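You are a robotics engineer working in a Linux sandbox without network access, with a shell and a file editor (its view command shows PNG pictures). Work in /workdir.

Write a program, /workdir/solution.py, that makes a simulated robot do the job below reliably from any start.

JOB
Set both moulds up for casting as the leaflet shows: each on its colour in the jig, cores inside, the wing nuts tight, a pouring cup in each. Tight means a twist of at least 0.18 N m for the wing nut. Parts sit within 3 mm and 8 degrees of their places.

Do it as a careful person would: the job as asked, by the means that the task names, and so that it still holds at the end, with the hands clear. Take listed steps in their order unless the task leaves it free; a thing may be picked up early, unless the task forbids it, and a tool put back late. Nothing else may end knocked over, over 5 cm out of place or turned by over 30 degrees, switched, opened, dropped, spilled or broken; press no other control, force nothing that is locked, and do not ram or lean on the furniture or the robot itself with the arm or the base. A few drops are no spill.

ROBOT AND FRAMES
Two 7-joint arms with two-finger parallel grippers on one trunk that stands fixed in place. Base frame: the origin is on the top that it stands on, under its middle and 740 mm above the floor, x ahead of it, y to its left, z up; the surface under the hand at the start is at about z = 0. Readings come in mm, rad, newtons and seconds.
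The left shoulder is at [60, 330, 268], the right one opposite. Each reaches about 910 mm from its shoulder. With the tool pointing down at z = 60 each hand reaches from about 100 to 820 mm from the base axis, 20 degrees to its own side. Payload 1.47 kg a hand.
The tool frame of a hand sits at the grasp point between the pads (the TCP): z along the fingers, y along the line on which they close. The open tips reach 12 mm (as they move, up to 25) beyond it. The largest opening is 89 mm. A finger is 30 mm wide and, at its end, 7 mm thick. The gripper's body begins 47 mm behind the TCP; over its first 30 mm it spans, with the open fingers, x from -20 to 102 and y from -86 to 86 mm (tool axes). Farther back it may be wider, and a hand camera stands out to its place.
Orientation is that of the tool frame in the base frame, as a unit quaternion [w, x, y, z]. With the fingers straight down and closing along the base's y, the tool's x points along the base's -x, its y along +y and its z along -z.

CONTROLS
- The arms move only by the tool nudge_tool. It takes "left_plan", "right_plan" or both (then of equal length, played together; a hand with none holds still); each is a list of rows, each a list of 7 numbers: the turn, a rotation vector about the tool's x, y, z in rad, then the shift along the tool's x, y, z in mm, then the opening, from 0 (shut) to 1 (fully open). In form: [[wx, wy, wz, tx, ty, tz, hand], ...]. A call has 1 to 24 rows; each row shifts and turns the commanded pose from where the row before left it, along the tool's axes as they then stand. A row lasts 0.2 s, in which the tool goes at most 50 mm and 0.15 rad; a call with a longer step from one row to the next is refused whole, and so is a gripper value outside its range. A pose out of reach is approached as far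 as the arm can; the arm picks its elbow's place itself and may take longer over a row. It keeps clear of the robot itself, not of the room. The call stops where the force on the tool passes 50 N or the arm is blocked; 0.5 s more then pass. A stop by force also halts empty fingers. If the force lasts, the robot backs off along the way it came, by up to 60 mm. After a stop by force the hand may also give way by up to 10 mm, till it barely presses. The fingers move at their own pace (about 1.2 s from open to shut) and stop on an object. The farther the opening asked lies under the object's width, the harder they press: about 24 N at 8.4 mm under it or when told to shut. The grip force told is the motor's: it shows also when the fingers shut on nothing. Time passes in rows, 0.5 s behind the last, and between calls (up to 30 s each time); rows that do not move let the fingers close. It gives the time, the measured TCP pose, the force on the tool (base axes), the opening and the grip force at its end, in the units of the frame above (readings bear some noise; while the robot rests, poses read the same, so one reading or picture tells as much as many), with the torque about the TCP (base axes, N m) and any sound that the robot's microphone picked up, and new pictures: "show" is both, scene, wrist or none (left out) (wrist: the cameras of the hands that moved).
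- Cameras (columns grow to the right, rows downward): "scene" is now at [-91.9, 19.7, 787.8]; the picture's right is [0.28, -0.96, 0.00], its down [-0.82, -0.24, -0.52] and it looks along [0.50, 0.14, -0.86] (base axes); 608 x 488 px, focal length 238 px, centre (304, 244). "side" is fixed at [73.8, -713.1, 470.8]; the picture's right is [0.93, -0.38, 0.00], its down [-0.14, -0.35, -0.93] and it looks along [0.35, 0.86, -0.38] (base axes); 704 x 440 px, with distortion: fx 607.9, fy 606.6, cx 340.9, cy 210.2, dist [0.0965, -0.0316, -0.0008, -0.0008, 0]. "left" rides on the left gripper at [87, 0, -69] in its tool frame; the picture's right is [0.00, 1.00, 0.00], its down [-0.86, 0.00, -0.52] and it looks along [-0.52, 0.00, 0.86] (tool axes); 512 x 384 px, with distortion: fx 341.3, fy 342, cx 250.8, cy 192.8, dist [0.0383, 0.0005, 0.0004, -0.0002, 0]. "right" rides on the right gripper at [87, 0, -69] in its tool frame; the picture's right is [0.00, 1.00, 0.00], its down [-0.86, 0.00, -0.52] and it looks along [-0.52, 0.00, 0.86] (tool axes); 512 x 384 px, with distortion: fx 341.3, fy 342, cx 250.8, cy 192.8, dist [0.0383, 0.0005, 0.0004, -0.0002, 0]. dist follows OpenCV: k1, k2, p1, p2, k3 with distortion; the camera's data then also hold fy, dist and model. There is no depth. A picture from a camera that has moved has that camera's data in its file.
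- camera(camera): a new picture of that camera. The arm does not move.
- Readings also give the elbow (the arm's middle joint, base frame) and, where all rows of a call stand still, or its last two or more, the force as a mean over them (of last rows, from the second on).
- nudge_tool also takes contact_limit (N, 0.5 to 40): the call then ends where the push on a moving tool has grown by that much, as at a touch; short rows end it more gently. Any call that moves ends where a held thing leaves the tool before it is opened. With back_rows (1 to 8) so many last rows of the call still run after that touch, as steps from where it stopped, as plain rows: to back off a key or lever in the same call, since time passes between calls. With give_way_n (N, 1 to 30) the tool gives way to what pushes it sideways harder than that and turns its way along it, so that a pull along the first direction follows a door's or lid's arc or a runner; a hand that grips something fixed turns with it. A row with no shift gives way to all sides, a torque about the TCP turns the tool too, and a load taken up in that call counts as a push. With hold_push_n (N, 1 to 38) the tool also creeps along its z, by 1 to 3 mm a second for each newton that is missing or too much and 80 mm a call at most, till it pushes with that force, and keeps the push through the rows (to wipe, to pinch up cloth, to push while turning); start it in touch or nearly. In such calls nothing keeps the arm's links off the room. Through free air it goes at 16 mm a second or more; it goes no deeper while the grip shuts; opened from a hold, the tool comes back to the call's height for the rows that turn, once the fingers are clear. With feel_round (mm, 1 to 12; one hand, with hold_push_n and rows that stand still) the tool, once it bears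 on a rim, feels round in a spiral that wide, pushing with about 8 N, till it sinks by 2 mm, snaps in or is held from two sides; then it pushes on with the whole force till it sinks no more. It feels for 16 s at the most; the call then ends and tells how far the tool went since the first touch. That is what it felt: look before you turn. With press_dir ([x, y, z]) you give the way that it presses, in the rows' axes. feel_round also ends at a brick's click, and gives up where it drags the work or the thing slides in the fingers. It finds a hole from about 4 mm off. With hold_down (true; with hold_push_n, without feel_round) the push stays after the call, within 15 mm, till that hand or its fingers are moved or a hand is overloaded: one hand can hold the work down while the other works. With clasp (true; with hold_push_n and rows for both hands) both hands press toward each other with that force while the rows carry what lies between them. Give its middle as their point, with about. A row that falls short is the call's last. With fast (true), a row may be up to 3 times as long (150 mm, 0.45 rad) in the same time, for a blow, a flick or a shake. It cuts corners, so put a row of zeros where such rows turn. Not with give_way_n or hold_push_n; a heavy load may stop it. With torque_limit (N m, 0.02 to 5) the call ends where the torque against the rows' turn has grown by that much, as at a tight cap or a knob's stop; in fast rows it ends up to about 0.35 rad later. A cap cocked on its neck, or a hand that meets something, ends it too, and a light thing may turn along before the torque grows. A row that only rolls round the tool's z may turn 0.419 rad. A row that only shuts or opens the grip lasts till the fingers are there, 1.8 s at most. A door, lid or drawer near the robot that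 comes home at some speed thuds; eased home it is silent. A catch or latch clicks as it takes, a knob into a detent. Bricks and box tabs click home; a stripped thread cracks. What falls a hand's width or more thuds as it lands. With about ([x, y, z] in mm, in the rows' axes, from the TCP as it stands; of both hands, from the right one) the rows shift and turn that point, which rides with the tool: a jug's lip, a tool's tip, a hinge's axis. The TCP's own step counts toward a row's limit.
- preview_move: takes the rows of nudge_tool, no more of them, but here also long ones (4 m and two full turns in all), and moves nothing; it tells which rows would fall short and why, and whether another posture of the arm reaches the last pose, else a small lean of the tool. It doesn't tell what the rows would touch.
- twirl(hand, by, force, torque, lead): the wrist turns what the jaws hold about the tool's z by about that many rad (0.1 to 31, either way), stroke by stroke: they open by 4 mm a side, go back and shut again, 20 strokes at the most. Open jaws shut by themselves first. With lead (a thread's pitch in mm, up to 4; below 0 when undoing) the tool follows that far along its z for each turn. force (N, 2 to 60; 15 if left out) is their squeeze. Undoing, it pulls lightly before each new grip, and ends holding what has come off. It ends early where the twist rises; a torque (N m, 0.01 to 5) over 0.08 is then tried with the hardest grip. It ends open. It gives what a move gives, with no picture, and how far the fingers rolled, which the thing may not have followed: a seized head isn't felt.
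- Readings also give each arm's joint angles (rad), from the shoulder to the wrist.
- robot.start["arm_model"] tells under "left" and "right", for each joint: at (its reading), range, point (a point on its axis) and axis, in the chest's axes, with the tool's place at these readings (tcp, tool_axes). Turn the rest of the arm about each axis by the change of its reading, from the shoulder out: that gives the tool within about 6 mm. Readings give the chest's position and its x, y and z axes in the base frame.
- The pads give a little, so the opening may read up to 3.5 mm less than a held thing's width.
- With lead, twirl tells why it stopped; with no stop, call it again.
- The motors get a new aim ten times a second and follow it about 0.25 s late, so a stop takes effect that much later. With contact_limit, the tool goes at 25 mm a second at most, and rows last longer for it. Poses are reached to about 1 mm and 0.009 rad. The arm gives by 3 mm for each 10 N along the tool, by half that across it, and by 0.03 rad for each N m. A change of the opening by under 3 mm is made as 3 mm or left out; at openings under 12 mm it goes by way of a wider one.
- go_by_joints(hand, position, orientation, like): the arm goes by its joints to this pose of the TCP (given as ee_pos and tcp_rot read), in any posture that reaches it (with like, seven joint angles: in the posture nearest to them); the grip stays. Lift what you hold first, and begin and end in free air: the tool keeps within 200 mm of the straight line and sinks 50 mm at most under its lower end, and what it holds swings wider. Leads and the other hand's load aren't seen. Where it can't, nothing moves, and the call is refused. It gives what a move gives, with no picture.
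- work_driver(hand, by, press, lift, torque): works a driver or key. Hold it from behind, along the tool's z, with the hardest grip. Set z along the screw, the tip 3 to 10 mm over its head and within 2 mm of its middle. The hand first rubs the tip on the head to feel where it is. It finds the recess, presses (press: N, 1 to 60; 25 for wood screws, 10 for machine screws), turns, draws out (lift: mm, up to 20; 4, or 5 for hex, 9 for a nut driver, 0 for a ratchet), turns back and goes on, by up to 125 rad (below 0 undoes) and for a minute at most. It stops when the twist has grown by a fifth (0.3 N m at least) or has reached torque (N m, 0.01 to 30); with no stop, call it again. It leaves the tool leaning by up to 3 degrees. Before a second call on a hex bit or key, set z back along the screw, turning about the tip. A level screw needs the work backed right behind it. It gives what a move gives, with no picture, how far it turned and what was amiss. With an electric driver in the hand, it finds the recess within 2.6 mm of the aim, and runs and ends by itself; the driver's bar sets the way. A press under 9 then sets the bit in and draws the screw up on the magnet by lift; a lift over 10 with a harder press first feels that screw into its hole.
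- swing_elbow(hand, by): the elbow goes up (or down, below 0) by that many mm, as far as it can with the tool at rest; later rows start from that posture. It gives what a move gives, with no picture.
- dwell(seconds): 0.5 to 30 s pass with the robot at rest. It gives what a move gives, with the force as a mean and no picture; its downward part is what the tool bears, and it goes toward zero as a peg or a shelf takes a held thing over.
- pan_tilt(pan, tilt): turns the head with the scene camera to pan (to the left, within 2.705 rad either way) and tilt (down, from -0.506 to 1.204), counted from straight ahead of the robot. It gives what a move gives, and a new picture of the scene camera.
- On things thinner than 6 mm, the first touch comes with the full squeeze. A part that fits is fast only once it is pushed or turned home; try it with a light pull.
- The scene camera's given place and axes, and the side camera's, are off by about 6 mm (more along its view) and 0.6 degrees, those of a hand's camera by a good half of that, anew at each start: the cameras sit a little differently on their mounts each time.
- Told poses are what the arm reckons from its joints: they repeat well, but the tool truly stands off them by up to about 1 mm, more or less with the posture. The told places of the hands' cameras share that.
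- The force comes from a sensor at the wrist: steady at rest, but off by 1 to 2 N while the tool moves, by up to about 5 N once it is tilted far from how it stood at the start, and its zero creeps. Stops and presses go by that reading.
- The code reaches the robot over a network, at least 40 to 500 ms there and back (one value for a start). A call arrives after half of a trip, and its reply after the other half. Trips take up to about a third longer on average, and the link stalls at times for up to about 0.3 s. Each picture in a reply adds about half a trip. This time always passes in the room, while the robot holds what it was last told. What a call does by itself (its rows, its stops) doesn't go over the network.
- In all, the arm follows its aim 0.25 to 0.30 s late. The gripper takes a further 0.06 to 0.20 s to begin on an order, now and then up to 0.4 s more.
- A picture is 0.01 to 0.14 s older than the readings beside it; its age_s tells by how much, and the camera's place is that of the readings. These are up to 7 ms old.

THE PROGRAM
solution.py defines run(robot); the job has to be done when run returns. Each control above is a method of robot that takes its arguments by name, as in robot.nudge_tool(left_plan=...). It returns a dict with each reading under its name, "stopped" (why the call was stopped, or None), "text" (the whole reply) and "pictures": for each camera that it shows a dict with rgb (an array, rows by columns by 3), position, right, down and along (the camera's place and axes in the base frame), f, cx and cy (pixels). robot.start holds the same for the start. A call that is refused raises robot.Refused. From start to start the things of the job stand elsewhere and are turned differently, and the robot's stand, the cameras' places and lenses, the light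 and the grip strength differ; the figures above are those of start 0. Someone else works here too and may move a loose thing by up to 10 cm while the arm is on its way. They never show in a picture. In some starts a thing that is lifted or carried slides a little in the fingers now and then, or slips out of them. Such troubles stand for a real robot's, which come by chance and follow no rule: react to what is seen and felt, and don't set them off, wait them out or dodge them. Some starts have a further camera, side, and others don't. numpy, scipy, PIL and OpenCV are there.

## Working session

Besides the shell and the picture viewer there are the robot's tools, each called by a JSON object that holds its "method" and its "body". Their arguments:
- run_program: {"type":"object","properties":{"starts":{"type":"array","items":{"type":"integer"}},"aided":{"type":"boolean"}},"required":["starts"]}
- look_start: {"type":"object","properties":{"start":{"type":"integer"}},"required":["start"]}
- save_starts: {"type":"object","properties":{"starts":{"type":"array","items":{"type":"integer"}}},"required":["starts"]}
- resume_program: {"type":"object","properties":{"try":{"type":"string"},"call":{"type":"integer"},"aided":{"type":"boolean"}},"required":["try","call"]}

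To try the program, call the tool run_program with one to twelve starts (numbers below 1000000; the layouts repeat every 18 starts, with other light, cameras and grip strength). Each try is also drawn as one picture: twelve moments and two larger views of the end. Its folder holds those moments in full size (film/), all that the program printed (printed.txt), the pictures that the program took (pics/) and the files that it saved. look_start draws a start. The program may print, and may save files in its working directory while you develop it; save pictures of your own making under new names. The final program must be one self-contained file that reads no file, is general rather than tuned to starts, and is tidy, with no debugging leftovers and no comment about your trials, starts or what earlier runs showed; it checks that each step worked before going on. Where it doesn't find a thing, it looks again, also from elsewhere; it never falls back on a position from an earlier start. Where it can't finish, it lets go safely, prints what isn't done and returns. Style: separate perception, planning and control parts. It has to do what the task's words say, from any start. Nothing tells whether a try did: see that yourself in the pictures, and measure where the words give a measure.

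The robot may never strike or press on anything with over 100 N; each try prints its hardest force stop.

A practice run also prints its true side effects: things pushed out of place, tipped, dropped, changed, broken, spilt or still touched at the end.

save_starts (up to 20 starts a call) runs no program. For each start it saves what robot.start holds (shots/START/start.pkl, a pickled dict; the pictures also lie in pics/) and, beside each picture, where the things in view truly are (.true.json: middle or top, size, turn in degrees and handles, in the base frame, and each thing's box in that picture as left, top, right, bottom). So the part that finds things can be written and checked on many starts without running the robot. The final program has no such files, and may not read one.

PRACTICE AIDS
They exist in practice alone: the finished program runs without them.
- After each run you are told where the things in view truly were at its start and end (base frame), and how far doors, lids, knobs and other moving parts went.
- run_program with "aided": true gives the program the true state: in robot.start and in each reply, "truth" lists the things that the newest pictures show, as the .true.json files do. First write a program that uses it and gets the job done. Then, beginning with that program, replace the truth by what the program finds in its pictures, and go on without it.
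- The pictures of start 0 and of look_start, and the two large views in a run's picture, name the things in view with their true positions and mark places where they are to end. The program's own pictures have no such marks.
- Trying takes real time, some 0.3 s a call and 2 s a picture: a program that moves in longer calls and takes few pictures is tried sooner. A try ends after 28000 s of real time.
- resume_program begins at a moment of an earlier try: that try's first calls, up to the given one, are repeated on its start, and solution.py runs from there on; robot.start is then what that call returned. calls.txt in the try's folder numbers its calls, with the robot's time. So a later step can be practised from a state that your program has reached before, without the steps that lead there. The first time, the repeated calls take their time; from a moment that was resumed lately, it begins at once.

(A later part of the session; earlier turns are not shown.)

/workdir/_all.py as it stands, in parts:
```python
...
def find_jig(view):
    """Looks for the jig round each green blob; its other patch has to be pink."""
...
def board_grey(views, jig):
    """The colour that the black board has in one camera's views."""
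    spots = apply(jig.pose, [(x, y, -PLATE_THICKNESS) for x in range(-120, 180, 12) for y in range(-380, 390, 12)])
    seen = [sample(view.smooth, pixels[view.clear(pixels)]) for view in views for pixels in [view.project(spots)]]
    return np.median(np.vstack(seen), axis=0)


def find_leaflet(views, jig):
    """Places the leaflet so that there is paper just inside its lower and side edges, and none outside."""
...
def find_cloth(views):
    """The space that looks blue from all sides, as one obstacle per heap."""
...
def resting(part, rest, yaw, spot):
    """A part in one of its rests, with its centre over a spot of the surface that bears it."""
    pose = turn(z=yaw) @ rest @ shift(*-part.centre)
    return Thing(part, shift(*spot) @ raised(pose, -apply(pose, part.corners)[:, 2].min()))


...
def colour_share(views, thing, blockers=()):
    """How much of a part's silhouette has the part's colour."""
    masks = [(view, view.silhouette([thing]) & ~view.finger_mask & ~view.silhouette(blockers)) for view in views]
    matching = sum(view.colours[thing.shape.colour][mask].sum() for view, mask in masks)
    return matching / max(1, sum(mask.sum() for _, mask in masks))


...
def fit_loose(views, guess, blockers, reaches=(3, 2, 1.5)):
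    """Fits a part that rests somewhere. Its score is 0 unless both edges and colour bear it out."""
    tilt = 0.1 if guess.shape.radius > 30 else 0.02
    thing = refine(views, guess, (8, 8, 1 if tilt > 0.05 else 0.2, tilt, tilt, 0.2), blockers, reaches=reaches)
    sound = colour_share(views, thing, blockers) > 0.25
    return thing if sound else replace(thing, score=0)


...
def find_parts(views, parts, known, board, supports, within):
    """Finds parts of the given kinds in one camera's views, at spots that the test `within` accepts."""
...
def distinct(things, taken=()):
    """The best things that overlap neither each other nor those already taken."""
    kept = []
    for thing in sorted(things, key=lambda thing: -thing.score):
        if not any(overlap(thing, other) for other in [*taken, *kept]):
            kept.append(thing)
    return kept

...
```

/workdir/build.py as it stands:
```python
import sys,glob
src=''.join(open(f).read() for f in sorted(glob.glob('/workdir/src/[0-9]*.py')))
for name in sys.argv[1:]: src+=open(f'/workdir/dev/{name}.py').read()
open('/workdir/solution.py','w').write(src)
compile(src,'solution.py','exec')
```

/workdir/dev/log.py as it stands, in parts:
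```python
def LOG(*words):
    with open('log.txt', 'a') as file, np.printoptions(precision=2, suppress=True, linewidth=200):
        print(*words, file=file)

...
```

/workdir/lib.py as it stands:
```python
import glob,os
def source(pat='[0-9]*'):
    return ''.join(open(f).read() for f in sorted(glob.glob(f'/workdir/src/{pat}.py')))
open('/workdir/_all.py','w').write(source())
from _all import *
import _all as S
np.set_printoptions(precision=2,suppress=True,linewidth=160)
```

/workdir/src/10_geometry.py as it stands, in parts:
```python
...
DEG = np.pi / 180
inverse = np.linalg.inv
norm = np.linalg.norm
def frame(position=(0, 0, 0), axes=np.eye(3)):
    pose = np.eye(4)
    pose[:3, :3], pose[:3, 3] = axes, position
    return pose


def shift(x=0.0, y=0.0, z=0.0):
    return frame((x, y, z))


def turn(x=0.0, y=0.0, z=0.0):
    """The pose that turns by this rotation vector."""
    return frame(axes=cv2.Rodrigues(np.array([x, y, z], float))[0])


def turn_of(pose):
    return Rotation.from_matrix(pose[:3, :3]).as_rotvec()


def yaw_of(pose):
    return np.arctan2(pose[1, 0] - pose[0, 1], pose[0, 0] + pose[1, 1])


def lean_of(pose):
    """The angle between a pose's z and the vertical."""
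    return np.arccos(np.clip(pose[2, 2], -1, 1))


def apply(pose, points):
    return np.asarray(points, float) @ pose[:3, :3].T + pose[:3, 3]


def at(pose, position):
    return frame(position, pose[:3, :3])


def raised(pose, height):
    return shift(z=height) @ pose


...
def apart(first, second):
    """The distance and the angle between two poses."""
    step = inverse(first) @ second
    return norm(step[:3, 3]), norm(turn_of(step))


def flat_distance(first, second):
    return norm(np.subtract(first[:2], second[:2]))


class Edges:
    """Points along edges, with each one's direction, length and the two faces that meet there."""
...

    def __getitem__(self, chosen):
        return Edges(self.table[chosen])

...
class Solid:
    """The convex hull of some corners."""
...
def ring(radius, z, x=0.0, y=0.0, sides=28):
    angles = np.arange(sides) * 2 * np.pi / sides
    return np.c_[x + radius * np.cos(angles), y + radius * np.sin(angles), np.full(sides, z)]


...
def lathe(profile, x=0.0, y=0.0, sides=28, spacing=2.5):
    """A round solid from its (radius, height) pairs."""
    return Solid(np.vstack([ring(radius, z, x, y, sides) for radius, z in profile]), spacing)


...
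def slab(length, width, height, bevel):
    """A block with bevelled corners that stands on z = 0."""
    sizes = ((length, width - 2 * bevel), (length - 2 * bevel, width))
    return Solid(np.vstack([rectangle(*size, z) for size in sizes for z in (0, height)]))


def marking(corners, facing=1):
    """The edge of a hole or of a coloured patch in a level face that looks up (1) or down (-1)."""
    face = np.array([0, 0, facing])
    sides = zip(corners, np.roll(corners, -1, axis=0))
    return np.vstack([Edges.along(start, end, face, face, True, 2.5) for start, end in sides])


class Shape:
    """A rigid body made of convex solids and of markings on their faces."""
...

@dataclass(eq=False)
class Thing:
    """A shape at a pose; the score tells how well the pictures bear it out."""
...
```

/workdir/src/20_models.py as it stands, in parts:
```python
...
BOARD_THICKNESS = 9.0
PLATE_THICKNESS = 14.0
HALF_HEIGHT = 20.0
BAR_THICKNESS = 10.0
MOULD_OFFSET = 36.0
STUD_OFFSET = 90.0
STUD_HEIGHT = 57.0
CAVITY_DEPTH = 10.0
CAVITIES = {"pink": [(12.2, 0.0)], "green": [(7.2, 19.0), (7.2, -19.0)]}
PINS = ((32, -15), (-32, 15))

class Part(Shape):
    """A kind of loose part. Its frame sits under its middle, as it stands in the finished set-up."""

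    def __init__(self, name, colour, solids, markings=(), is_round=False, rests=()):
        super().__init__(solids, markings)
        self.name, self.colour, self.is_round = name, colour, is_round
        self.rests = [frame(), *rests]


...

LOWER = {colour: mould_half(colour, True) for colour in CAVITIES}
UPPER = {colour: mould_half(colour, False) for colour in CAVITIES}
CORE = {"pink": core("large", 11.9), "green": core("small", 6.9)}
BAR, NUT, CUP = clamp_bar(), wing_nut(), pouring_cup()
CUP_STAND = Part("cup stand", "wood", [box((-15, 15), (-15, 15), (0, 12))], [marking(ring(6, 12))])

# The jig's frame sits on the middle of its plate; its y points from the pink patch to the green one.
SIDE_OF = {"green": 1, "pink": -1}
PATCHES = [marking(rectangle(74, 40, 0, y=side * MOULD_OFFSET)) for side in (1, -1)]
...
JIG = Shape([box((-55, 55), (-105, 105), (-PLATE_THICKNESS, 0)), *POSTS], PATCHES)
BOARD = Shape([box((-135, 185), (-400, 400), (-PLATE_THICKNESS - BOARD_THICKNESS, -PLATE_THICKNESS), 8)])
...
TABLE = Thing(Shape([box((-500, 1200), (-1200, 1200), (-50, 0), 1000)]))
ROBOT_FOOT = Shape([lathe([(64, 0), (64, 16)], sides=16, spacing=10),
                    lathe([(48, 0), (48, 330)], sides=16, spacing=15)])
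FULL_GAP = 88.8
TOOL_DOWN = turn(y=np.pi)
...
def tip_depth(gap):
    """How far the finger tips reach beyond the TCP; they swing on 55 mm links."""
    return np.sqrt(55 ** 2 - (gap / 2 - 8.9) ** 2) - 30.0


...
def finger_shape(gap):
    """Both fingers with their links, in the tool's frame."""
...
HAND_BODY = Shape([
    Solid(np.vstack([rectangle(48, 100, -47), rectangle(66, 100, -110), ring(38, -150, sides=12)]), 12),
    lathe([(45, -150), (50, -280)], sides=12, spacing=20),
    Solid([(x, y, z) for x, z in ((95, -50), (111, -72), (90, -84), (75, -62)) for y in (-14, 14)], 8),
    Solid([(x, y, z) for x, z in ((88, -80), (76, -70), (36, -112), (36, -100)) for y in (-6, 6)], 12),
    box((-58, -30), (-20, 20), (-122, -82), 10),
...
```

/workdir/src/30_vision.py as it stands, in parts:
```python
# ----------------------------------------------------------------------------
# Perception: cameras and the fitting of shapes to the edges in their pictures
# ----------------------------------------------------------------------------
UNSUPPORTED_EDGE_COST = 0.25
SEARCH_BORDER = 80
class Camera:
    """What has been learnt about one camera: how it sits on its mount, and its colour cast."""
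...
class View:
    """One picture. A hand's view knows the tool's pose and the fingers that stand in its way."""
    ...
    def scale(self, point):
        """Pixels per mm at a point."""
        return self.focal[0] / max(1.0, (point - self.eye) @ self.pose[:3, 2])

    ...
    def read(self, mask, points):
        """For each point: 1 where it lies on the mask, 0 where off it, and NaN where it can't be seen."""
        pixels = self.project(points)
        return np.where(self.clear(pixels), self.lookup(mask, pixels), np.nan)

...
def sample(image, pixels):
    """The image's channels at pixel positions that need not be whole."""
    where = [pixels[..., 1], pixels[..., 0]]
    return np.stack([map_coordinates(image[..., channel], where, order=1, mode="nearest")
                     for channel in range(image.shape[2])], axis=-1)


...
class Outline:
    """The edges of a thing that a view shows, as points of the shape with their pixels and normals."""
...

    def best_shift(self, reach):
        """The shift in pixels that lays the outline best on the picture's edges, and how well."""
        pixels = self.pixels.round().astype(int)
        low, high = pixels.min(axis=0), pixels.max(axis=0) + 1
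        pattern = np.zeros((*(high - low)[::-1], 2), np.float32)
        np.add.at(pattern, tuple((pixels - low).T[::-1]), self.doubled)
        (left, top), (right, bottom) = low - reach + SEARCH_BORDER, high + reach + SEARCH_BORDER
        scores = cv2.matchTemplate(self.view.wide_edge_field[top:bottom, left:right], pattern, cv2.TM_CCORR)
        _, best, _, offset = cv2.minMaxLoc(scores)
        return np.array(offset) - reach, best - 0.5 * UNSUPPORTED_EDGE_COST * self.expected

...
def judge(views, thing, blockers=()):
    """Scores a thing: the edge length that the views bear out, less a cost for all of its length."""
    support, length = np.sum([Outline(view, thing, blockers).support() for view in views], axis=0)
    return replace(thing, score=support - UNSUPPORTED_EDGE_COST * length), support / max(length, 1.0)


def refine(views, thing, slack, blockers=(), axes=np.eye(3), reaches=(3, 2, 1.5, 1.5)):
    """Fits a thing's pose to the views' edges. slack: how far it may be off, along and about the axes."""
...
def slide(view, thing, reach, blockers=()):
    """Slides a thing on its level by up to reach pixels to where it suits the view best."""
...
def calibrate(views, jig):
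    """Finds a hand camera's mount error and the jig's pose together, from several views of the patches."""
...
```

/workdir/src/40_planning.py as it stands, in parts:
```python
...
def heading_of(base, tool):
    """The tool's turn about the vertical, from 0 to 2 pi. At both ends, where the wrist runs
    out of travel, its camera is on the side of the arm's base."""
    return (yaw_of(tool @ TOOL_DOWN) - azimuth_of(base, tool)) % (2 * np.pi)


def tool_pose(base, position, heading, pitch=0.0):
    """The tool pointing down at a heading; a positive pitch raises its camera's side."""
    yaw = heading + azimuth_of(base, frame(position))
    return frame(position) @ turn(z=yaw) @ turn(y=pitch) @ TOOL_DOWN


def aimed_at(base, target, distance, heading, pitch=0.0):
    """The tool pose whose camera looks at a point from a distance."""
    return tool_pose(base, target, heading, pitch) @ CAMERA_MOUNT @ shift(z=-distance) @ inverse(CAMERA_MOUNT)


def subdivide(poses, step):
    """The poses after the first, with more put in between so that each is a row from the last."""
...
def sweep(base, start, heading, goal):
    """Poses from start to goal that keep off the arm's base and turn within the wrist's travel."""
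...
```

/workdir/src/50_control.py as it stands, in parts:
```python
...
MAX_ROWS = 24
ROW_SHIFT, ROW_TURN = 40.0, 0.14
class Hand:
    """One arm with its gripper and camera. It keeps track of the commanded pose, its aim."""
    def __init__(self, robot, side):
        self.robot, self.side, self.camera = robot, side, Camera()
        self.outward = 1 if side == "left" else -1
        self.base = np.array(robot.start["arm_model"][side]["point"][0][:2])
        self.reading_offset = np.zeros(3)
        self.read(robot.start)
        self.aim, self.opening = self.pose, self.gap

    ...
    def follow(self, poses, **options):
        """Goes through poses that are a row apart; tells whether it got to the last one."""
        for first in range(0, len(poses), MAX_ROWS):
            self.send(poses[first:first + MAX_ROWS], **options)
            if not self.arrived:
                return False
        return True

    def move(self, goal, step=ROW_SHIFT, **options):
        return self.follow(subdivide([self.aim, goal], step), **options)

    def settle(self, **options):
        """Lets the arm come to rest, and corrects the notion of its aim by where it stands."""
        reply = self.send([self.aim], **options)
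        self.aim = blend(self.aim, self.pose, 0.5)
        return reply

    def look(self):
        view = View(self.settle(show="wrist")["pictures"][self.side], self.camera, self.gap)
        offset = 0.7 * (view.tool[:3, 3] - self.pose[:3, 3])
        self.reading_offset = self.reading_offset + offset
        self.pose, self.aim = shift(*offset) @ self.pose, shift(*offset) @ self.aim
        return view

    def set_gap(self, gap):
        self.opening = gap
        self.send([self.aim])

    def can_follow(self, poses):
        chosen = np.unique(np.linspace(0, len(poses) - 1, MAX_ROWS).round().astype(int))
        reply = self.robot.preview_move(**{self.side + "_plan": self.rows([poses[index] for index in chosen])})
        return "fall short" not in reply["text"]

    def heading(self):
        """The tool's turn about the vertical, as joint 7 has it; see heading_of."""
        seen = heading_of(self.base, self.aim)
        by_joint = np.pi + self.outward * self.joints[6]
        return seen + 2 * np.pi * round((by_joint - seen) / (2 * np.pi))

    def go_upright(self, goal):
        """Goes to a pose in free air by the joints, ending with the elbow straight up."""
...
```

```bash
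cd /workdir && python - <<'E'
s=open('src/10_geometry.py').read()
s=s.replace('''    def __getitem__(self, chosen):''','''    def moved(self, pose):
        turned = [vectors @ pose[:3, :3].T for vectors in (self.tangents, self.face_a, self.face_b)]
        return Edges(np.hstack([apply(pose, self.points), *turned, self.table[:, 12:]]))

    def __getitem__(self, chosen):''')
i=s.index("@dataclass(eq=False)\nclass Thing")
s=s[:i]+'''@dataclass(eq=False, frozen=True)
class Thing:
    """A shape at a pose; the score tells how well the pictures bear it out."""
    shape: Shape
    pose: np.ndarray = field(default_factory=frame)
    score: float = 0.0

    @cached_property
    def centre(self):
        return apply(self.pose, self.shape.centre)

    @cached_property
    def corners(self):
        return apply(self.pose, self.shape.corners)

    @cached_property
    def skin(self):
        return apply(self.pose, self.shape.skin)

    @cached_property
    def bounds(self):
        return self.corners.min(axis=0), self.corners.max(axis=0)

    def moved(self, motion):
        return replace(self, pose=motion @ self.pose)

    def distance(self, points):
        return self.shape.distance(apply(inverse(self.pose), points))


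def merged(things):
    """One shape made of several things."""
    return Shape([Solid(apply(thing.pose, solid.corners)) for thing in things for solid in thing.shape.solids],
                 [Edges(table).moved(thing.pose).table for thing in things for table in thing.shape.markings])


def clearance(movers, obstacles, enough):
    """The least distance between two sets of things, or `enough` if it is more."""
    least = enough
    for pair in itertools.product(movers, obstacles):
        for first, second in (pair, pair[::-1]):
            low, high = second.bounds[0] - enough, second.bounds[1] + enough
            if (first.bounds[1] > low).all() and (first.bounds[0] < high).all():
                near = first.skin[((first.skin > low) & (first.skin < high)).all(axis=1)]
                least = min(least, second.distance(near).min(initial=enough))
    return least
'''
open('src/10_geometry.py','w').write(s)

s=open('src/20_models.py').read()
i=s.index("class Part("); j=s.index("LOWER = {")
s=s[:i]+'''@dataclass(frozen=True, eq=False)
class Grip:
    """A pair of opposite faces: their distance, their (x, z) points, and the turn about z that lays them across y."""
    width: float
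    contacts: np.ndarray
    yaw: float = 0.0


def face_points(xs, zs):
    return np.array([(x, 0, z) for x in xs for z in np.arange(zs[0], zs[1] + 0.1, 0.5)])


class Part(Shape):
    """A kind of loose part. Its frame sits under its middle, as it stands in the finished set-up.

    rests: the other ways in which it can lie. safe_lean: from how far it falls back onto its foot.
    """

    def __init__(self, name, colour, solids, markings=(), grips=(), is_round=False, rests=(), safe_lean=0.0):
        super().__init__(solids, markings)
        self.name, self.colour, self.grips, self.is_round = name, colour, grips, is_round
        self.rests, self.safe_lean = [frame(), *rests], safe_lean
        self.spins = [turn(z=yaw * DEG) for yaw in range(0, 360, 15 if is_round else 180)]


def mould_half(colour, lower):
    solids = [slab(84, 48, HALF_HEIGHT, 2)]
    if lower:
        solids += [lathe([(4.2, HALF_HEIGHT), (3, HALF_HEIGHT + 5)], *xy, sides=16) for xy in PINS]
        holes = [marking(ring(radius, HALF_HEIGHT, x)) for radius, x in CAVITIES[colour]]
    else:
        holes = [marking(ring(5.8, HALF_HEIGHT))]
        holes += [marking(ring(radius, 0, x), -1) for radius, x in CAVITIES[colour]]
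        holes += [marking(ring(4.5, 0, *xy), -1) for xy in PINS]
    grips = [Grip(48, face_points(range(-38, 39, 4), (0, HALF_HEIGHT)))]
    return Part(f"{'lower' if lower else 'upper'} {colour} mould half", colour, solids, holes, grips)


def core(size, radius, safe_lean):
    body = lathe([(radius - 0.8, 0), (radius, 0.8), (radius, 16), (radius - 2.6, 19)])
    return Part(f"{size} brass core", "brass", [body], grips=[Grip(2 * radius, face_points([0], (1, 16)))],
                is_round=True, rests=[turn(y=90 * DEG)], safe_lean=safe_lean)


def clamp_bar():
    holes = [marking(ring(radius, z, side * x), facing)
             for radius, x in ((4.5, STUD_OFFSET), (7, MOULD_OFFSET))
             for side in (1, -1) for z, facing in ((BAR_THICKNESS, 1), (0, -1))]
    grips = [Grip(46, face_points(range(-96, 97, 4), (0, BAR_THICKNESS)))]
    return Part("clamp bar", "wood", [slab(208, 46, BAR_THICKNESS, 4)], holes, grips)


def wing_nut():
    wing = ((7, 2), (19, 12), (18.7, 21), (13.3, 21), (7, 11))
    wings = [Solid([(side * x, y, z) for x, z in wing for y in (-1.8, 1.8)], 1.8) for side in (1, -1)]
    bore = [marking(ring(4.1, 11.5)), marking(ring(4.1, 0), -1)]
    grips = [Grip(17.4, face_points([0], (0, 11.5))), Grip(38, face_points([0], (12, 21)), 90 * DEG)]
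    return Part("wing nut", "grey", [lathe([(8.8, 0), (7.6, 11.5)]), *wings], bore, grips,
                rests=[turn(x=98 * DEG)], safe_lean=24 * DEG)


def pouring_cup():
    stem, bowl = lathe([(4, 0), (5.2, 1.5), (5.2, 18)]), lathe([(5.2, 18), (16, 29), (16, 41)])
    return Part("pouring cup", "grey", [stem, bowl], [marking(ring(14.3, 41))], [Grip(32, face_points([0], (29, 41)))],
                is_round=True, rests=[turn(y=69.5 * DEG), turn(y=90 * DEG), turn(y=180 * DEG)])


'''+s[j:]
s=s.replace('core("large", 11.9), "green": core("small", 6.9)','core("large", 11.9, 28 * DEG), "green": core("small", 6.9, 19 * DEG)')
s=s.replace('''
# The jig's frame sits''','''STOCK = {LOWER["pink"]: 1, UPPER["pink"]: 1, LOWER["green"]: 1, UPPER["green"]: 1, BAR: 1, CUP_STAND: 2,
         CORE["pink"]: 1, CORE["green"]: 2, CUP: 2, NUT: 2}

# The jig's frame sits''',1)
open('src/20_models.py','w').write(s)
E
cat > src/38_bench.py <<'E'


def set_down(thing, supports):
    """A fitted part, levelled if it nearly is and put to rest on what bears it; the eye judges both poorly."""
    up = thing.pose[2, :3]
    rest_ups = [(rest @ spin)[2, :3] for rest in thing.shape.rests for spin in thing.shape.spins]
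    nearest = max(rest_ups, key=lambda other: other @ up)
    if nearest @ up > np.cos(5 * DEG):
        thing = thing.moved(shift(*thing.centre) @ turn(*thing.pose[:3, :3] @ np.cross(nearest, up))
                            @ shift(*-thing.centre))
    for _ in range(3):
        thing = thing.moved(shift(z=-min(support.distance(thing.skin).min() for support in supports)))
    return thing


def level_spin(thing):
    """The same round part with its frame spun so that its y is level."""
    up = thing.pose[2, :3]
    if not thing.shape.is_round or abs(up[2]) > 0.99:
        return thing
    return replace(thing, pose=thing.pose @ turn(z=np.arctan2(up[1], up[0])))


def flipped(thing):
    middle = thing.shape.centre
    return replace(thing, pose=thing.pose @ shift(*middle) @ turn(y=np.pi) @ shift(*-middle))


class Bench:
    """What is known of the work place. Placed parts are kept in the jig's frame, all else in the base frame."""

    def __init__(self, jig_pose, bases):
        self.jig_pose = jig_pose
        self.furniture = [Thing(ROBOT_FOOT, shift(*base)) for base in (*bases, (0, 0))]
        self.loose, self.placed = [], []
        self.assembly = JIG

    @property
    def board(self):
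        return Thing(BOARD, self.jig_pose)

    @property
    def set_up(self):
        return [Thing(JIG, self.jig_pose), *(thing.moved(self.jig_pose) for thing in self.placed)]

    @property
    def supports(self):
        return [TABLE, self.board, *self.set_up]

    def obstacles(self, but=None):
        return [*self.supports, *self.furniture, *(thing for thing in self.loose if thing is not but)]

    def blockers(self, but=None):
        return [*self.set_up, *self.furniture, *(thing for thing in self.loose if thing is not but)]

    def record(self, placed):
        self.placed = placed
        self.assembly = merged([Thing(JIG), *placed])

    def missing(self):
        known = [thing.shape for thing in self.loose + self.placed]
        return [part for part, count in STOCK.items() if known.count(part) < count]

    def forget(self, thing):
        self.loose = [other for other in self.loose if other is not thing]

    def search(self, views, parts):
        """Takes in what one camera's views show of these kinds of part, as far as the stock allows."""
        def within(spot):
            return self.board.distance(np.array([[*spot[:2], BOARD_THICKNESS / 2]]))[0] < 170

        others = [thing for thing in self.loose if thing.shape not in parts]
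        found = find_parts(views, parts, [*self.set_up, *self.furniture, *others], self.board, self.supports, within)
        found = distinct([thing for thing in self.loose if thing.shape in parts] + found)
        for part in parts:
            count = STOCK[part] - [thing.shape for thing in self.placed].count(part)
            others += [level_spin(set_down(thing, self.supports)) for thing in found if thing.shape is part][:count]
        self.loose = others

    def confirm(self, views, thing):
        """Fits a loose part anew in close views. None, and it is forgotten, if it isn't there."""
        blockers = self.blockers(but=thing)
        guesses = [thing, slide(views[-1], thing, 5 * views[-1].scale(thing.centre), blockers)]
        if thing.shape.colour == "brass":
            guesses += [flipped(guess) for guess in guesses]
        fits = [fit_loose(views, guess, blockers, (5, 3, 2, 1.5)) for guess in guesses]
        best = level_spin(set_down(max(fits, key=lambda fit: fit.score), self.supports))
        best = refine(views, best, (1, 1, 0.05, 1e-3, 1e-3, 0.05), blockers, reaches=(2, 1.5))
        self.forget(thing)
        LOG('  confirm', thing.shape.name, best.centre, 'moved', best.centre - thing.centre, 'lean', round(lean_of(best.pose) / DEG), 'ratio', round(judge(views[-1:], best, blockers)[1], 2), 'col', round(colour_share(views[-1:], best, blockers), 2), [round(f.score) for f in fits])
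        if not is_there(views[-1], best, blockers):
            return None
        self.loose.append(best)
        return best

    def sight_jig(self, view, blockers):
        """The jig's pose as this view has it, which takes in the arm's error in this posture."""
        slack = (0.5, 0.5, 0.1, 1e-4, 1e-4, 0.003)
        return refine([view], Thing(self.assembly, self.jig_pose), slack, blockers, reaches=(3, 2, 1.5)).pose


def is_there(view, thing, blockers):
    least_support = 0.3 if thing.shape is NUT else 0.38
    return judge([view], thing, blockers)[1] > least_support and colour_share([view], thing, blockers) > 0.2


def fit_held(view, tool, held):
    """Where a held part sits in the tool's frame. Between the pads it can only slide, and turn about y."""
    axes, thing = tool[:3, :3], held.moved(tool)
    sway = 0.004 if thing.shape.radius > 30 else 0.02
    kept = refine([view], thing, (1, 0.3, 0.4, sway, 0.03, sway), axes=axes, reaches=(4, 3, 2, 1.5))
    guesses = [thing.moved(tool @ shift(x, 0, z) @ turn(y=pitch * DEG) @ inverse(tool))
               for x in range(-9, 10, 3) for z in range(-3, 13, 3) for pitch in range(-18, 19, 6)]
    guesses = sorted(guesses, key=lambda guess: -Outline(view, guess).rough_score())[:5]
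    slid = [refine([view], guess, (3, 0.3, 3, sway, 0.1, sway), axes=axes, reaches=(5, 3, 2, 1.5)) for guess in guesses]
    best = max([replace(kept, score=1.15 * kept.score + 5), *slid], key=lambda fit: fit.score)
    LOG('  held', (inverse(tool) @ best.pose)[:3, 3] - held.pose[:3, 3], turn_of(inverse(tool) @ best.pose @ inverse(held.pose)) / DEG, 'ratio', round(judge([view], best)[1], 2), round(kept.score), [round(f.score) for f in slid])
    return best.moved(inverse(tool))
E
python - <<'E'
s=open('/workdir/src/30_vision.py').read()
s=s.replace('''    def best_shift(self, reach):''','''    def rough_score(self):
        """A score that forgives an error of a pixel or two."""
        support = (sample(self.view.wide_edge_field, self.pixels + SEARCH_BORDER) * self.doubled).sum()
        return support - 0.5 * UNSUPPORTED_EDGE_COST * self.expected

    def best_shift(self, reach):''')
open('/workdir/src/30_vision.py','w').write(s)
E
cat >> src/40_planning.py <<'E'


def hand_at(tool, gap, held=None):
    """The things that move with the tool."""
    return [Thing(finger_shape(round(gap)), tool), Thing(HAND_BODY, tool), *([held.moved(tool)] if held else [])]


def route(hand, goal, obstacles):
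    """A way to a tool pose: straight if it is near, else up, across as low as is safe, and down."""
    above = apart(at(hand.aim, (*hand.aim[:2, 3], 0)), at(goal, (*goal[:2, 3], 0)))
    if above[0] < 6 and above[1] < 8 * DEG:
        return subdivide([hand.aim, goal], ROW_SHIFT)
    across = sweep(hand.base, hand.aim, hand.heading(), goal)
    lowest = [min(thing.bounds[0][2] for thing in hand_at(pose, hand.gap, hand.held)) for pose in across]
    for floor in (62, 78, 94, 118, 170, 230, 290):
        poses = [raised(pose, max(0, floor - low)) for pose, low in zip(across, lowest)]
        if all(clearance(hand_at(pose, hand.gap, hand.held), obstacles, 11) > 10 for pose in poses):
            break
    return subdivide([hand.aim, *poses, goal], ROW_SHIFT)


@dataclass(frozen=True, eq=False)
class Grasp:
    """The tool's pose in a part's frame, with the width between the pads and how little it is liked."""
    tool: np.ndarray
    width: float
    pitch: float
    cost: float


@lru_cache(maxsize=None)
def grasps_of(part):
    """All sound grasps of a part, the best first: upright, central, and with much of a face under the pads."""
    grasps = []
    pitches = [sign * pitch * DEG for pitch in (0, 10, 20, 30, 40, 50, 60, 68, 75) for sign in (1, -1)][1:]
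    for rank, grip in enumerate(part.grips):
        tip, middle = tip_depth(grip.width), grip.contacts.mean(axis=0)
        for pitch, across, depth in itertools.product(pitches, (0, 4, -4, 8, -8, 12, -12), np.arange(-4, 10, 1.5)):
            tool = shift(*middle) @ turn(y=pitch) @ TOOL_DOWN @ shift(across, 0, depth - tip)
            x, _, z = apply(inverse(tool), grip.contacts).T
            covered = grip.contacts[(np.abs(x) < 14) & (z < tip - 0.5) & (np.abs(x) - 11 + z - tip < -1)]
            height = np.ptp(covered[:, 2]) if len(covered) else 0
            if height >= 4:
                cost = rank + abs(pitch) / (10 * DEG) + abs(across) / 8 + 0.45 * max(0, 9 - height)
                grasps.append(Grasp(turn(z=grip.yaw) @ tool, grip.width, pitch, cost))
    return sorted(grasps, key=lambda grasp: grasp.cost)


def awkwardness(hand, tool):
    """How far a tool pose is from what the arm likes; infinite where it is no use trying."""
    heading = abs(heading_of(hand.base, tool) - np.pi)
    radius = flat_distance(tool[:3, 3] - 250 * tool[:3, 2], hand.base)
    if abs(tool[2, 1]) > 0.3 or tool[2, 2] > -np.cos(60 * DEG) or heading > 145 * DEG or not 110 < radius < 740:
        return np.inf
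    across = max(0, -hand.outward * tool[1, 3])
    return (0.5 * heading ** 2 / 2 + max(0, 220 - radius) / 50 + max(0, radius - 480) / 100 + across / 200
            + 10 * abs(tool[2, 1]) + 2 * (1 + tool[2, 2]) + 8 * max(0, tool[2, 2] + np.cos(45 * DEG)))


@dataclass(frozen=True, eq=False)
class Stance:
    """The hand at a part: its tool pose, how wide it may open there, and how little that is liked."""
    tool: np.ndarray
    opening: float
    cost: float


def best_stance(hand, tools, width, plays, obstacles, limit):
    """The best of some tool poses that leaves the hand room to come down and open, if it costs less than limit."""
    best = None
    for cost, tool in sorted(tools, key=lambda entry: entry[0]):
        if cost >= limit:
            break
        if hand.reaches(tool, ask=False) is False or clearance(hand_at(tool, width), obstacles, 2) < 1.2:
            continue
        for rank, play in enumerate(plays):
            opening = min(width + 2 * play, FULL_GAP)
            room = min(clearance(hand_at(raised(tool, height), opening), obstacles, 5) for height in (0, 12, 35))
            total = cost + 0.4 * rank + 0.35 * (5 - room)
            if room > 1.5 and total < limit:
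                best, limit = Stance(tool, opening, total), total
            if room > 4.5:
                break
    return best


@dataclass(frozen=True, eq=False)
class Transfer:
    """A way to take a part up and to put it down elsewhere."""
    hand: object
    thing: Thing
    grasp: Grasp
    pick: Stance
    place: Stance
    cost: float


def plan_transfer(hands, thing, goals, obstacles, suits=lambda grasp: True):
    """The best transfer of a part to one of the goals, (cost, pose) pairs, that an arm can make. None if none."""
    part, best = thing.shape, None
    for grasp, hand in itertools.product(filter(suits, grasps_of(part)), hands):
        limit = (best.cost if best else 40) - grasp.cost
        if limit <= 0:
            break
        picks = [thing.pose @ spin @ grasp.tool for spin in part.spins]
        picks = [(awkwardness(hand, tool) + 0.3 * hand.turn_to(tool), tool) for tool in picks]
        if min(cost for cost, _ in picks) > limit:
            continue
        places = [(cost + awkwardness(hand, pose @ grasp.tool), pose @ grasp.tool) for cost, pose in goals]
        least = min(cost for cost, _ in places)
        while True:
            pick = best_stance(hand, picks, grasp.width, (9, 6, 3.5), obstacles, limit - least)
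            place = pick and best_stance(hand, places, grasp.width, (4.5, 3), obstacles, limit - pick.cost)
            if not place or (hand.reaches(pick.tool) and hand.reaches(place.tool)):
                break
        if place:
            best = Transfer(hand, thing, grasp, pick, place, grasp.cost + pick.cost + place.cost)
    return best


def free_spots(bench, thing, hands, count=3):
    """Roomy spots on the board within easy reach, apart from each other and from where the part is."""
    grid = apply(bench.jig_pose, [(x, y, 4 - PLATE_THICKNESS) for x in range(-95, 150, 20) for y in range(-360, 361, 20)])
    room = np.min([other.distance(grid) for other in bench.blockers(but=thing)], axis=0) - thing.shape.radius
    reach = np.min([np.abs(norm(grid[:, :2] - hand.base, axis=1) - 380) for hand in hands], axis=0)
    appeal = np.minimum(room, 70) - 0.15 * reach - 0.05 * norm(grid - thing.centre, axis=1)
    appeal[(room < 10) | (norm(grid - thing.centre, axis=1) < 30)] = -np.inf
    spots = []
    while len(spots) < count and np.isfinite(appeal.max()):
        spots.append(grid[appeal.argmax()] - (0, 0, 4))
        appeal[norm(grid - spots[-1], axis=1) < 90] = -np.inf
    return spots


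def plan_staging(bench, hands, thing):
    """A transfer to a free spot from which the part is easier to take: upright, or else lying with its top
    away from an arm, which is how it can be stood up."""
    part, spots = thing.shape, free_spots(bench, thing, hands)
    yaws = np.arange(0, 360, 30) * DEG
    leans = [0] if lean_of(thing.pose) < 30 * DEG else np.linspace(0, part.safe_lean, 3 if part.safe_lean else 1)
    tip_over = part.rests[1] if len(part.rests) > 1 else frame()
    upright = [(0.5 * rank + lean / (12 * DEG), resting(part, turn(*lean * turn_of(tip_over) / max(lean_of(tip_over), 1e-9)), yaw, spot).pose @ spin)
               for rank, spot in enumerate(spots) for lean in leans for yaw in yaws for spin in (frame(), turn(z=np.pi))]
    lying = []
    for rank, spot in enumerate(spots):
        outward = min((spot[:2] - hand.base for hand in hands), key=norm)
        yaw = np.arctan2(*outward[::-1]) - np.arctan2(tip_over[1, 2], tip_over[0, 2])
        lying += [(0.5 * rank, resting(part, tip_over, yaw, spot).pose @ spin) for spin in (frame(), turn(z=np.pi))]
    for goals in (upright, lying):
        transfer = goals and plan_transfer(hands, thing, goals, bench.obstacles(but=thing))
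        if transfer:
            return transfer
    return None
E
python - <<'E'
s=open('/workdir/src/50_control.py').read()
s=s.replace('''        self.reading_offset = np.zeros(3)
''','''        self.reading_offset, self.verdicts = np.zeros(3), {}
        self.held = self.jig_pose = None
''')
i=s.index("    def can_follow"); j=s.index("    def heading(self)")
s=s[:i]+'''    def reaches(self, tool, ask=True):
        """Whether the arm gets to a pose from above. Without ask, None if that hasn't been asked yet."""
        key = (*(tool[:3, 3] / 30).round(), *(tool[:3, [0, 2]].ravel() * 7).round())
        if ask and key not in self.verdicts:
            poses = [*sweep(self.base, self.aim, self.heading(), raised(tool, 80)), tool]
            chosen = np.unique(np.linspace(0, len(poses) - 2, MAX_ROWS - 1).round().astype(int))
            rows = self.rows([*(poses[index] for index in chosen), tool])
            reply = self.robot.preview_move(**{self.side + "_plan": rows})
            self.verdicts[key] = "fall short" not in reply["text"]
            if not self.verdicts[key]: LOG('  no reach', self.side, tool[:3, 3], round(heading_of(self.base, tool) / DEG), tool[:3, 2], len(rows), reply['text'][:300])
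        return self.verdicts.get(key)

    def turn_to(self, tool):
        return apart(self.aim, tool)[1]

'''+s[j:]
open('/workdir/src/50_control.py','w').write(s)
E
cat > src/55_work.py <<'E'


class Setback(Exception):
    """A step went wrong in a way that another attempt may mend."""


CALIBRATION_VIEWS = (  # x and y in the jig, distance, and heading and pitch in degrees
    (0, 0, 290, 180, 25), (30, 0, 210, 180, 0), (10, 0, 210, 130, 0), (20, 30, 240, 85, 0),
    (0, -30, 210, 180, 15), (10, 30, 210, 230, 0), (20, -20, 250, 275, 0))
SURVEY_SPOTS = ((130, 100), (130, 270), (130, 440), (-85, 440), (-85, 270), (-85, 100))
PARK_HEIGHT = 340.0


class Worker:
    """The skills of the two hands. One works at a time, while the other waits at its side."""

    def __init__(self, robot):
        self.robot = robot
        self.hands = [Hand(robot, side) for side in ("left", "right")]
        self.hand = self.bench = None

    def park(self, hand):
        side = hand.outward * self.bench.jig_pose[1, 3] if self.bench else 0
        goal = tool_pose(hand.base, (300, hand.outward * max(420, side + 400), PARK_HEIGHT), np.pi)
        hand.move(raised(hand.aim, np.clip(180 - hand.aim[2, 3], 0, None)))
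        near = hand.aim[:2, 3] - hand.base
        near = hand.base + near * np.clip(norm(near), 250, 480) / norm(near)
        hand.move(at(hand.aim, (*near, PARK_HEIGHT)))
        if not hand.go_upright(goal):
            hand.follow(route(hand, goal, []))

    def use(self, hand):
        if self.hand is not hand and self.hand:
            self.park(self.hand)
        self.hand = hand
        if hand.jig_pose is not None:
            self.bench.jig_pose = hand.jig_pose

    def go(self, goal):
        """Takes the working hand to a pose; tells whether it got there."""
        hand = self.hand
        arrived = hand.follow(route(hand, goal, self.bench.obstacles()))
        if not arrived: LOG('  go fell short', hand.side, goal[:3, 3], hand.pose[:3, 3], hand.stopped, hand.joints)
        self.check_hold()
        return arrived

    def check_hold(self):
        hand = self.hand
        if hand.held and hand.gap < hand.held_gap - 3:
            raise Setback(f"the {hand.held.shape.name} slipped out of the fingers")

    def look_at(self, target, distance, heading=np.pi, pitch=None):
        hand = self.hand
        if pitch is None:
            pitch = np.interp(flat_distance(target, hand.base), (150, 400), (0, 28)) * DEG
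        self.go(aimed_at(hand.base, target, distance, heading, pitch))
        return hand.look()

    def get_ready(self):
        """Finds the jig, calibrates both hand cameras on it and takes stock of the parts."""
        jig = find_jig(View(self.robot.start["pictures"]["scene"], Camera()))
        self.bench = bench = Bench(jig.pose, [hand.base for hand in self.hands])
        for hand in self.hands:
            self.park(hand)
        surveys = {}
        for hand in self.hands:
            self.use(hand)
            hand.set_gap(FULL_GAP)
            views = [self.look_at(apply(jig.pose, (x, y, 0)), distance, heading * DEG, pitch * DEG)
                     for x, y, distance, heading, pitch in CALIBRATION_VIEWS]
            hand.jig_pose = calibrate(views, slide(views[0], jig, 40))[0].pose
            surveys[hand] = views[:1] + [self.look_at(apply(jig.pose, (x, hand.outward * y, -PLATE_THICKNESS)), 340)
                                         for x, y in SURVEY_SPOTS]
            hand.camera.grey = board_grey(surveys[hand], jig)
        views = [view for views in surveys.values() for view in views]
        bench.furniture += [find_leaflet(views, jig), *find_cloth(views)]
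        for hand, views in surveys.items():
            bench.jig_pose = hand.jig_pose
            bench.search(views, list(STOCK))
        LOG('stock', [(t.shape.name, t.centre.round().tolist(), round(t.score)) for t in bench.loose])

    def search_round(self, part, spot):
        """Looks for a part that isn't where it was, from ever more sides."""
        bench, views = self.bench, []
        for heading, distance in ((180, 300), (120, 270), (240, 270)):
            views.append(self.look_at(np.r_[spot[:2], BOARD_THICKNESS], distance, heading * DEG))
            if len(views) > 1:
                bench.search(views, [part])
                if part not in bench.missing():
                    return

    def descend(self, goal, step, limit):
        """Lowers the tool in short rows till it meets something; tells how far above the goal it stands."""
        hand = self.hand
        hand.follow(subdivide([hand.aim, goal], step), contact_limit=limit)
        self.check_hold()
        return hand.pose[2, 3] - goal[2, 3]

    def pick(self, transfer, plan):
        """Takes up a part, looking again on the way down. plan(thing, hands) plans anew for what is seen."""
        self.use(transfer.hand)
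        hand, bench, thing, views = self.hand, self.bench, transfer.thing, []
        for _ in range(7):
            hand.set_gap(transfer.pick.opening)
            tips = hand_at(transfer.pick.tool, hand.opening)[0].bounds[0][2]
            height = thing.bounds[1][2] - tips + (10 if views else 55)
            if not self.go(raised(transfer.pick.tool, height)):
                raise Setback(f"the {hand.side} hand didn't get to the {thing.shape.name}")
            views.append(hand.look())
            seen = bench.confirm(views, thing)
            if not seen:
                self.search_round(thing.shape, thing.centre)
                raise Setback(f"the {thing.shape.name} isn't where it was")
            thing, before, transfer = seen, transfer, plan(seen, [hand])
            if not transfer:
                raise Setback(f"no grasp of the {thing.shape.name} from here")
            distance, angle = apart(before.pick.tool, transfer.pick.tool)
            if distance > 10 or angle > 20 * DEG:
                views = []
            elif len(views) > 1:
                break
        LOG('  pick', hand.side, transfer.pick.tool[:3, 3], 'pitch', round(transfer.grasp.pitch / DEG), 'w', transfer.grasp.width, 'open', transfer.pick.opening, transfer.place.opening, 'head', round(heading_of(hand.base, transfer.pick.tool) / DEG), round(heading_of(hand.base, transfer.place.tool) / DEG), 'cost', round(transfer.grasp.cost, 1), round(transfer.pick.cost, 1), round(transfer.place.cost, 1))
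        hand.set_gap(transfer.pick.opening)
        hand.move(raised(transfer.pick.tool, height - 3))
        if self.descend(transfer.pick.tool, 3, 6) > 3:
            raise Setback(f"the fingers met something on the way to the {thing.shape.name}")
        hand.set_gap(0)
        LOG('  gripped', hand.gap, 'err', (inverse(transfer.pick.tool) @ hand.pose)[:3, 3], hand.force)
        if not -4.5 < hand.gap - transfer.grasp.width < 1.5:
            hand.set_gap(transfer.pick.opening)
            raise Setback(f"the fingers missed the {thing.shape.name}")
        bench.forget(thing)
        held = thing.moved(inverse(hand.pose))
        hand.held, hand.held_gap = squared(held), hand.gap
        hand.move(raised(hand.aim, 15), 5)
        self.check_hold()
        return transfer

    def let_go(self, opening):
        hand = self.hand
        hand.held = None
        hand.set_gap(opening)
        hand.move(raised(hand.aim, 20), 5)

    def stage(self, transfer):
        """Puts the held part down on a free spot."""
        hand, bench = self.hand, self.bench
        goal = transfer.place.tool @ hand.held.pose
        if not self.go(raised(transfer.place.tool, 20)):
            raise Setback("the hand didn't get to the free spot")
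        hand.held = fit_held(hand.look(), hand.pose, hand.held)
        self.descend(raised(transfer.place.tool, -8), 1, 4)
        thing = hand.held.moved(hand.pose)
        LOG('  staged', thing.centre, round(lean_of(thing.pose) / DEG), hand.stopped)
        self.let_go(transfer.place.opening)
        if lean_of(thing.pose) < thing.shape.safe_lean + 10 * DEG:
            thing = Thing(thing.shape, frame(thing.pose[:3, 3]) @ turn(z=yaw_of(thing.pose)), thing.score)
        bench.loose.append(level_spin(set_down(thing, bench.supports)))

    def insert(self, transfer, seat):
        """Lowers the held part into its seat, lined up by eye, and tries round about where it catches."""
        hand, bench = self.hand, self.bench
        tool = transfer.place.tool
        for x, y in ((0, 0), (0, 0), (0.9, 0), (-0.9, 0), (0, 0.9), (0, -0.9)):
            if not self.go(raised(tool, seat.entry + 7)):
                raise Setback("the hand didn't get to the jig")
            view = hand.look()
            self.check_hold()
            hand.held = fit_held(view, hand.pose, hand.held)
            jig_pose = bench.sight_jig(view, [hand.held.moved(hand.pose)])
            tool = shift(x, y) @ holding_at(jig_pose @ seat.pose, hand.held, tool)
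            hand.move(raised(tool, seat.entry + 2), 3)
            hand.settle()
            off = hand.pose[:3, 3] - tool[:3, 3]
            height = self.descend(raised(tool, -1.5), 1, 6) - 1.5
            LOG('  insert jig', jig_pose[:3, 3] - bench.jig_pose[:3, 3], 'off', off[:2], hand.pose[:2, 3] - tool[:2, 3], 'height', round(height, 2), hand.force, hand.stopped and hand.stopped[:30])
            if height < seat.play:
                return
        raise Setback(f"the {hand.held.shape.name} doesn't go into its place")

    def inspect(self, part, seat):
        """Looks whether a part sits in its seat; gives its pose in the jig's frame if so."""
        hand, bench = self.hand, self.bench
        hand.move(raised(hand.aim, 25))
        hand.set_gap(FULL_GAP)
        view = hand.look()
        expected = Thing(part, bench.jig_pose @ seat.pose)
        jig_pose = bench.sight_jig(view, [expected])
        seen = refine([view], Thing(part, jig_pose @ seat.pose), (1, 1, 0.5, 0.02, 0.02, 0.02), bench.set_up)
        error = inverse(jig_pose @ seat.pose) @ seen.pose
        LOG('  inspect', error[:3, 3], turn_of(error) / DEG, round(judge([view], seen, bench.set_up)[1], 2), jig_pose[:3, 3] - bench.jig_pose[:3, 3])
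        if is_there(view, seen, bench.set_up) and norm(error[:3, 3]) < 2 and lean_of(error) < 3 * DEG:
            return Thing(part, seat.pose @ shift(*0.7 * error[:2, 3]))
        return None


def squared(held):
    """A part in the tool's frame as the closing pads leave it: midway between them and, if it has flat faces, square."""
    pose = held.pose
    sides = [pose[:3, :3] @ turn(z=grip.yaw)[:3, 1] for grip in held.shape.grips]
    side = max(sides, key=lambda axis: abs(axis[1]))
    if held.shape.is_round:
        side = np.cross(np.cross(pose[:3, 2], (0, 1, 0)), pose[:3, 2])
    twist = turn(*np.cross(side * np.sign(side[1]), (0, 1, 0)))
    centre = held.centre
    return held.moved(shift(centre[0], 0, centre[2]) @ twist @ shift(*-centre))


def holding_at(pose, held, like):
    """The tool pose nearest to `like` that brings the held part to a pose, or to one that looks the same."""
    spin = yaw_of(inverse(pose) @ like @ held.pose)
    if not (held.shape.is_round or held.shape is NUT):
        spin = np.pi * round(spin / np.pi)
    return pose @ turn(z=spin) @ inverse(held.pose)
E
cat > src/60_job.py <<'E'


# ----------------------------------------------------------------------------
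# The job
# ----------------------------------------------------------------------------

@dataclass(frozen=True, eq=False)
class Seat:
    """Where a part goes, in the jig's frame. It meets its guides `entry` above there,
    and may be let go once it is less than `play` above."""
    part: Part
    pose: np.ndarray
    entry: float
    play: float


def seats():
    """The seats in the order of the leaflet."""
    moulds = [(colour, side * MOULD_OFFSET) for colour, side in SIDE_OF.items()]
    top = 2 * HALF_HEIGHT
    return [
        *(Seat(LOWER[colour], shift(y=y), 4, 1.6) for colour, y in moulds),
        *(Seat(CORE[colour], shift(x, y, HALF_HEIGHT - CAVITY_DEPTH), CAVITY_DEPTH, 5)
          for colour, y in moulds for _, x in CAVITIES[colour]),
        *(Seat(UPPER[colour], shift(0, y, HALF_HEIGHT), 19 - CAVITY_DEPTH, 1.6) for colour, y in moulds),
        Seat(BAR, shift(z=top) @ turn(z=90 * DEG), STUD_HEIGHT - top, 3),
    ]


def fill_seat(worker, seat):
    """One attempt at bringing a part nearer to its seat; tells whether it now sits there."""
    bench = worker.bench
    direct = set()

    def plan(thing, hands):
        goals = [(0, bench.jig_pose @ seat.pose @ spin) for spin in seat.part.spins]
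        transfer = plan_transfer(hands, thing, goals, bench.obstacles(but=thing))
        direct.add(transfer)
        return transfer or plan_staging(bench, hands, thing)

    things = [thing for thing in bench.loose if thing.shape is seat.part]
    thing = min(things, key=lambda thing: norm(thing.centre - apply(bench.jig_pose, seat.pose[:3, 3])))
    transfer = worker.pick(plan(thing, worker.hands), plan)
    if transfer not in direct:
        worker.stage(transfer)
        return False
    worker.insert(transfer, seat)
    worker.let_go(transfer.place.opening)
    placed = worker.inspect(seat.part, seat)
    if not placed:
        raise Setback(f"the {seat.part.name} doesn't sit in its place")
    bench.record(bench.placed + [placed])
    return True


def run(robot):
    worker = Worker(robot)
    worker.get_ready()
    for seat in seats():
        LOG('SEAT', seat.part.name, worker.hand.last['time'])
        for _ in range(4):
            try:
                if fill_seat(worker, seat):
                    break
            except Setback as setback:
                LOG('SETBACK', setback)
                if worker.hand.held:
                    return
        else:
            return
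E
python build.py log && python -c "
import sys; sys.path.insert(0,'/workdir')
from lib import *
for p in STOCK: print(p.name,len(grasps_of(p)))"
```

```text
lower pink mould half 1190
upper pink mould half 1190
lower green mould half 1190
upper green mould half 1190
clamp bar 1089
cup stand 0
large brass core 922
small brass core 921
pouring cup 854
wing nut 1629
```

{"method": "run_program", "body": {"starts": [3]}}

```text
start 3: the program crashed; ended at 169 s after 96 calls; force stops 0; side effects: none; picture: runs/011_start3/film.png
truly, at the start (base frame, mm): lower green mould half middle [248.0, 277.0, 22.0], turned -107.0 degrees; upper green mould half middle [209.0, 392.0, 19.0], turned 28.0 degrees; small brass core middle [426.0, 120.0, 19.0], turned -21.0 degrees; small brass core middle [457.0, 89.0, 19.0], turned -29.0 degrees; lower pink mould half middle [285.0, -55.0, 22.0], turned -90.0 degrees; upper pink mould half middle [285.0, -145.0, 19.0], turned -90.0 degrees; large brass core middle [414.0, -89.0, 19.0], turned 96.0 degrees; clamp bar middle [462.0, 285.0, 14.0], turned -107.0 degrees; pouring cup middle [499.0, 425.0, 30.0], turned -152.0 degrees; pouring cup middle [298.0, -210.0, 30.0], turned 136.0 degrees; wing nut middle [289.0, 438.0, 20.0], turned -141.0 degrees; wing nut middle [371.0, -247.0, 20.0], turned -154.0 degrees; casting leaflet middle [630.0, 120.0, 133.0], turned -90.0 degrees; casting jig middle [320.0, 120.0, 44.0], turned -90.0 degrees; black project board middle [345.0, 120.0, 11.0], turned -90.0 degrees
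truly, at the end (base frame, mm): lower green mould half middle [320.0, 156.0, 37.0], turned -90.0 degrees; upper green mould half middle [209.0, 392.0, 19.0], turned 28.0 degrees; small brass core middle [426.0, 120.0, 19.0], turned -21.0 degrees; small brass core middle [457.0, 89.0, 19.0], turned -29.0 degrees; lower pink mould half middle [285.0, -55.0, 22.0], turned -90.0 degrees; upper pink mould half middle [285.0, -145.0, 19.0], turned -90.0 degrees; large brass core middle [414.0, -89.0, 19.0], turned 96.0 degrees; clamp bar middle [462.0, 285.0, 14.0], turned -107.0 degrees; pouring cup middle [499.0, 425.0, 30.0], turned -152.0 degrees; pouring cup middle [298.0, -210.0, 30.0], turned 136.0 degrees; wing nut middle [289.0, 438.0, 20.0], turned -141.0 degrees; wing nut middle [371.0, -247.0, 20.0], turned -154.0 degrees; casting jig middle [320.0, 120.0, 44.0], turned -90.0 degrees; black project board middle [345.0, 120.0, 11.0], turned -90.0 degrees; casting leaflet middle [630.0, 120.0, 133.0], turned -90.0 degrees
Traceback (most recent call last):
  File "solution.py", line 1554, in run
    if fill_seat(worker, seat):
       ~~~~~~~~~^^^^^^^^^^^^^^
  File "solution.py", line 1533, in fill_seat
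    thing = min(things, key=lambda thing: norm(thing.centre - apply(bench.jig_pose, seat.pose[:3, 3])))
ValueError: min() iterable argument is empty
```

```bash
cd /workdir && cut -c1-260 runs/011_start3/log.txt; ls runs/011_start3/pics | tail -3
```

```text
  go fell short right [223.63 155.18 236.84] [240.44 177.64 228.32] None [ 0.37  0.39  1.    1.74 -0.35  1.21 -1.  ]
stock [('lower pink mould half', [285.0, -55.0, 22.0], 855), ('upper pink mould half', [286.0, -145.0, 20.0], 643), ('lower green mould half', [249.0, 275.0, 22.0], 634), ('upper green mould half', [209.0, 390.0, 20.0], 375), ('clamp bar', [463.0, 283.0, 15.0]
SEAT lower green mould half 108.1
  confirm lower green mould half [248.46 275.65  21.63] moved [-0.05  0.32 -0.55] lean 0 ratio 0.69 col 0.99 [362, 362]
  confirm lower green mould half [248.45 275.9   21.74] moved [-0.02  0.25  0.11] lean 0 ratio 0.65 col 0.99 [735, 735]
  pick left [252.65 274.59  44.24] pitch -10 w 48 open 66 57.0 head 179 214 cost 1.2 0.0 0.4
  gripped 46.8 err [ 0.16  0.02 -0.04] [-0.7  0.   0.7]
  held [-1.71  0.1   1.7 ] [ 0.1  -0.65 -0.01] ratio 0.63 348 [346, 346, 67, 178, 21]
  insert jig [-0.72 -0.09 -0.24] off [-0.04 -0.16] [0.16 0.04] height 1.81 [-0.9  0.1 -0.2] stopped in row 6 (left hand): 
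  held [-0.1  -0.11  0.01] [ 0.   -0.13  0.  ] ratio 0.61 335 [336, 47, 336, 35, 335]
  insert jig [-0.81  0.05 -0.18] off [ 0.32 -0.21] [ 0.02 -0.01] height 1.34 [-1.   0.3 -0.4] stopped in row 6 (left hand): 
  inspect [ 1.54 -0.04  1.74] [-0.09 -2.05 -0.03] 0.72 [-0.53  0.08 -0.4 ]
SETBACK the lower green mould half doesn't sit in its place
109_left.png
118_left.json
118_left.png
```

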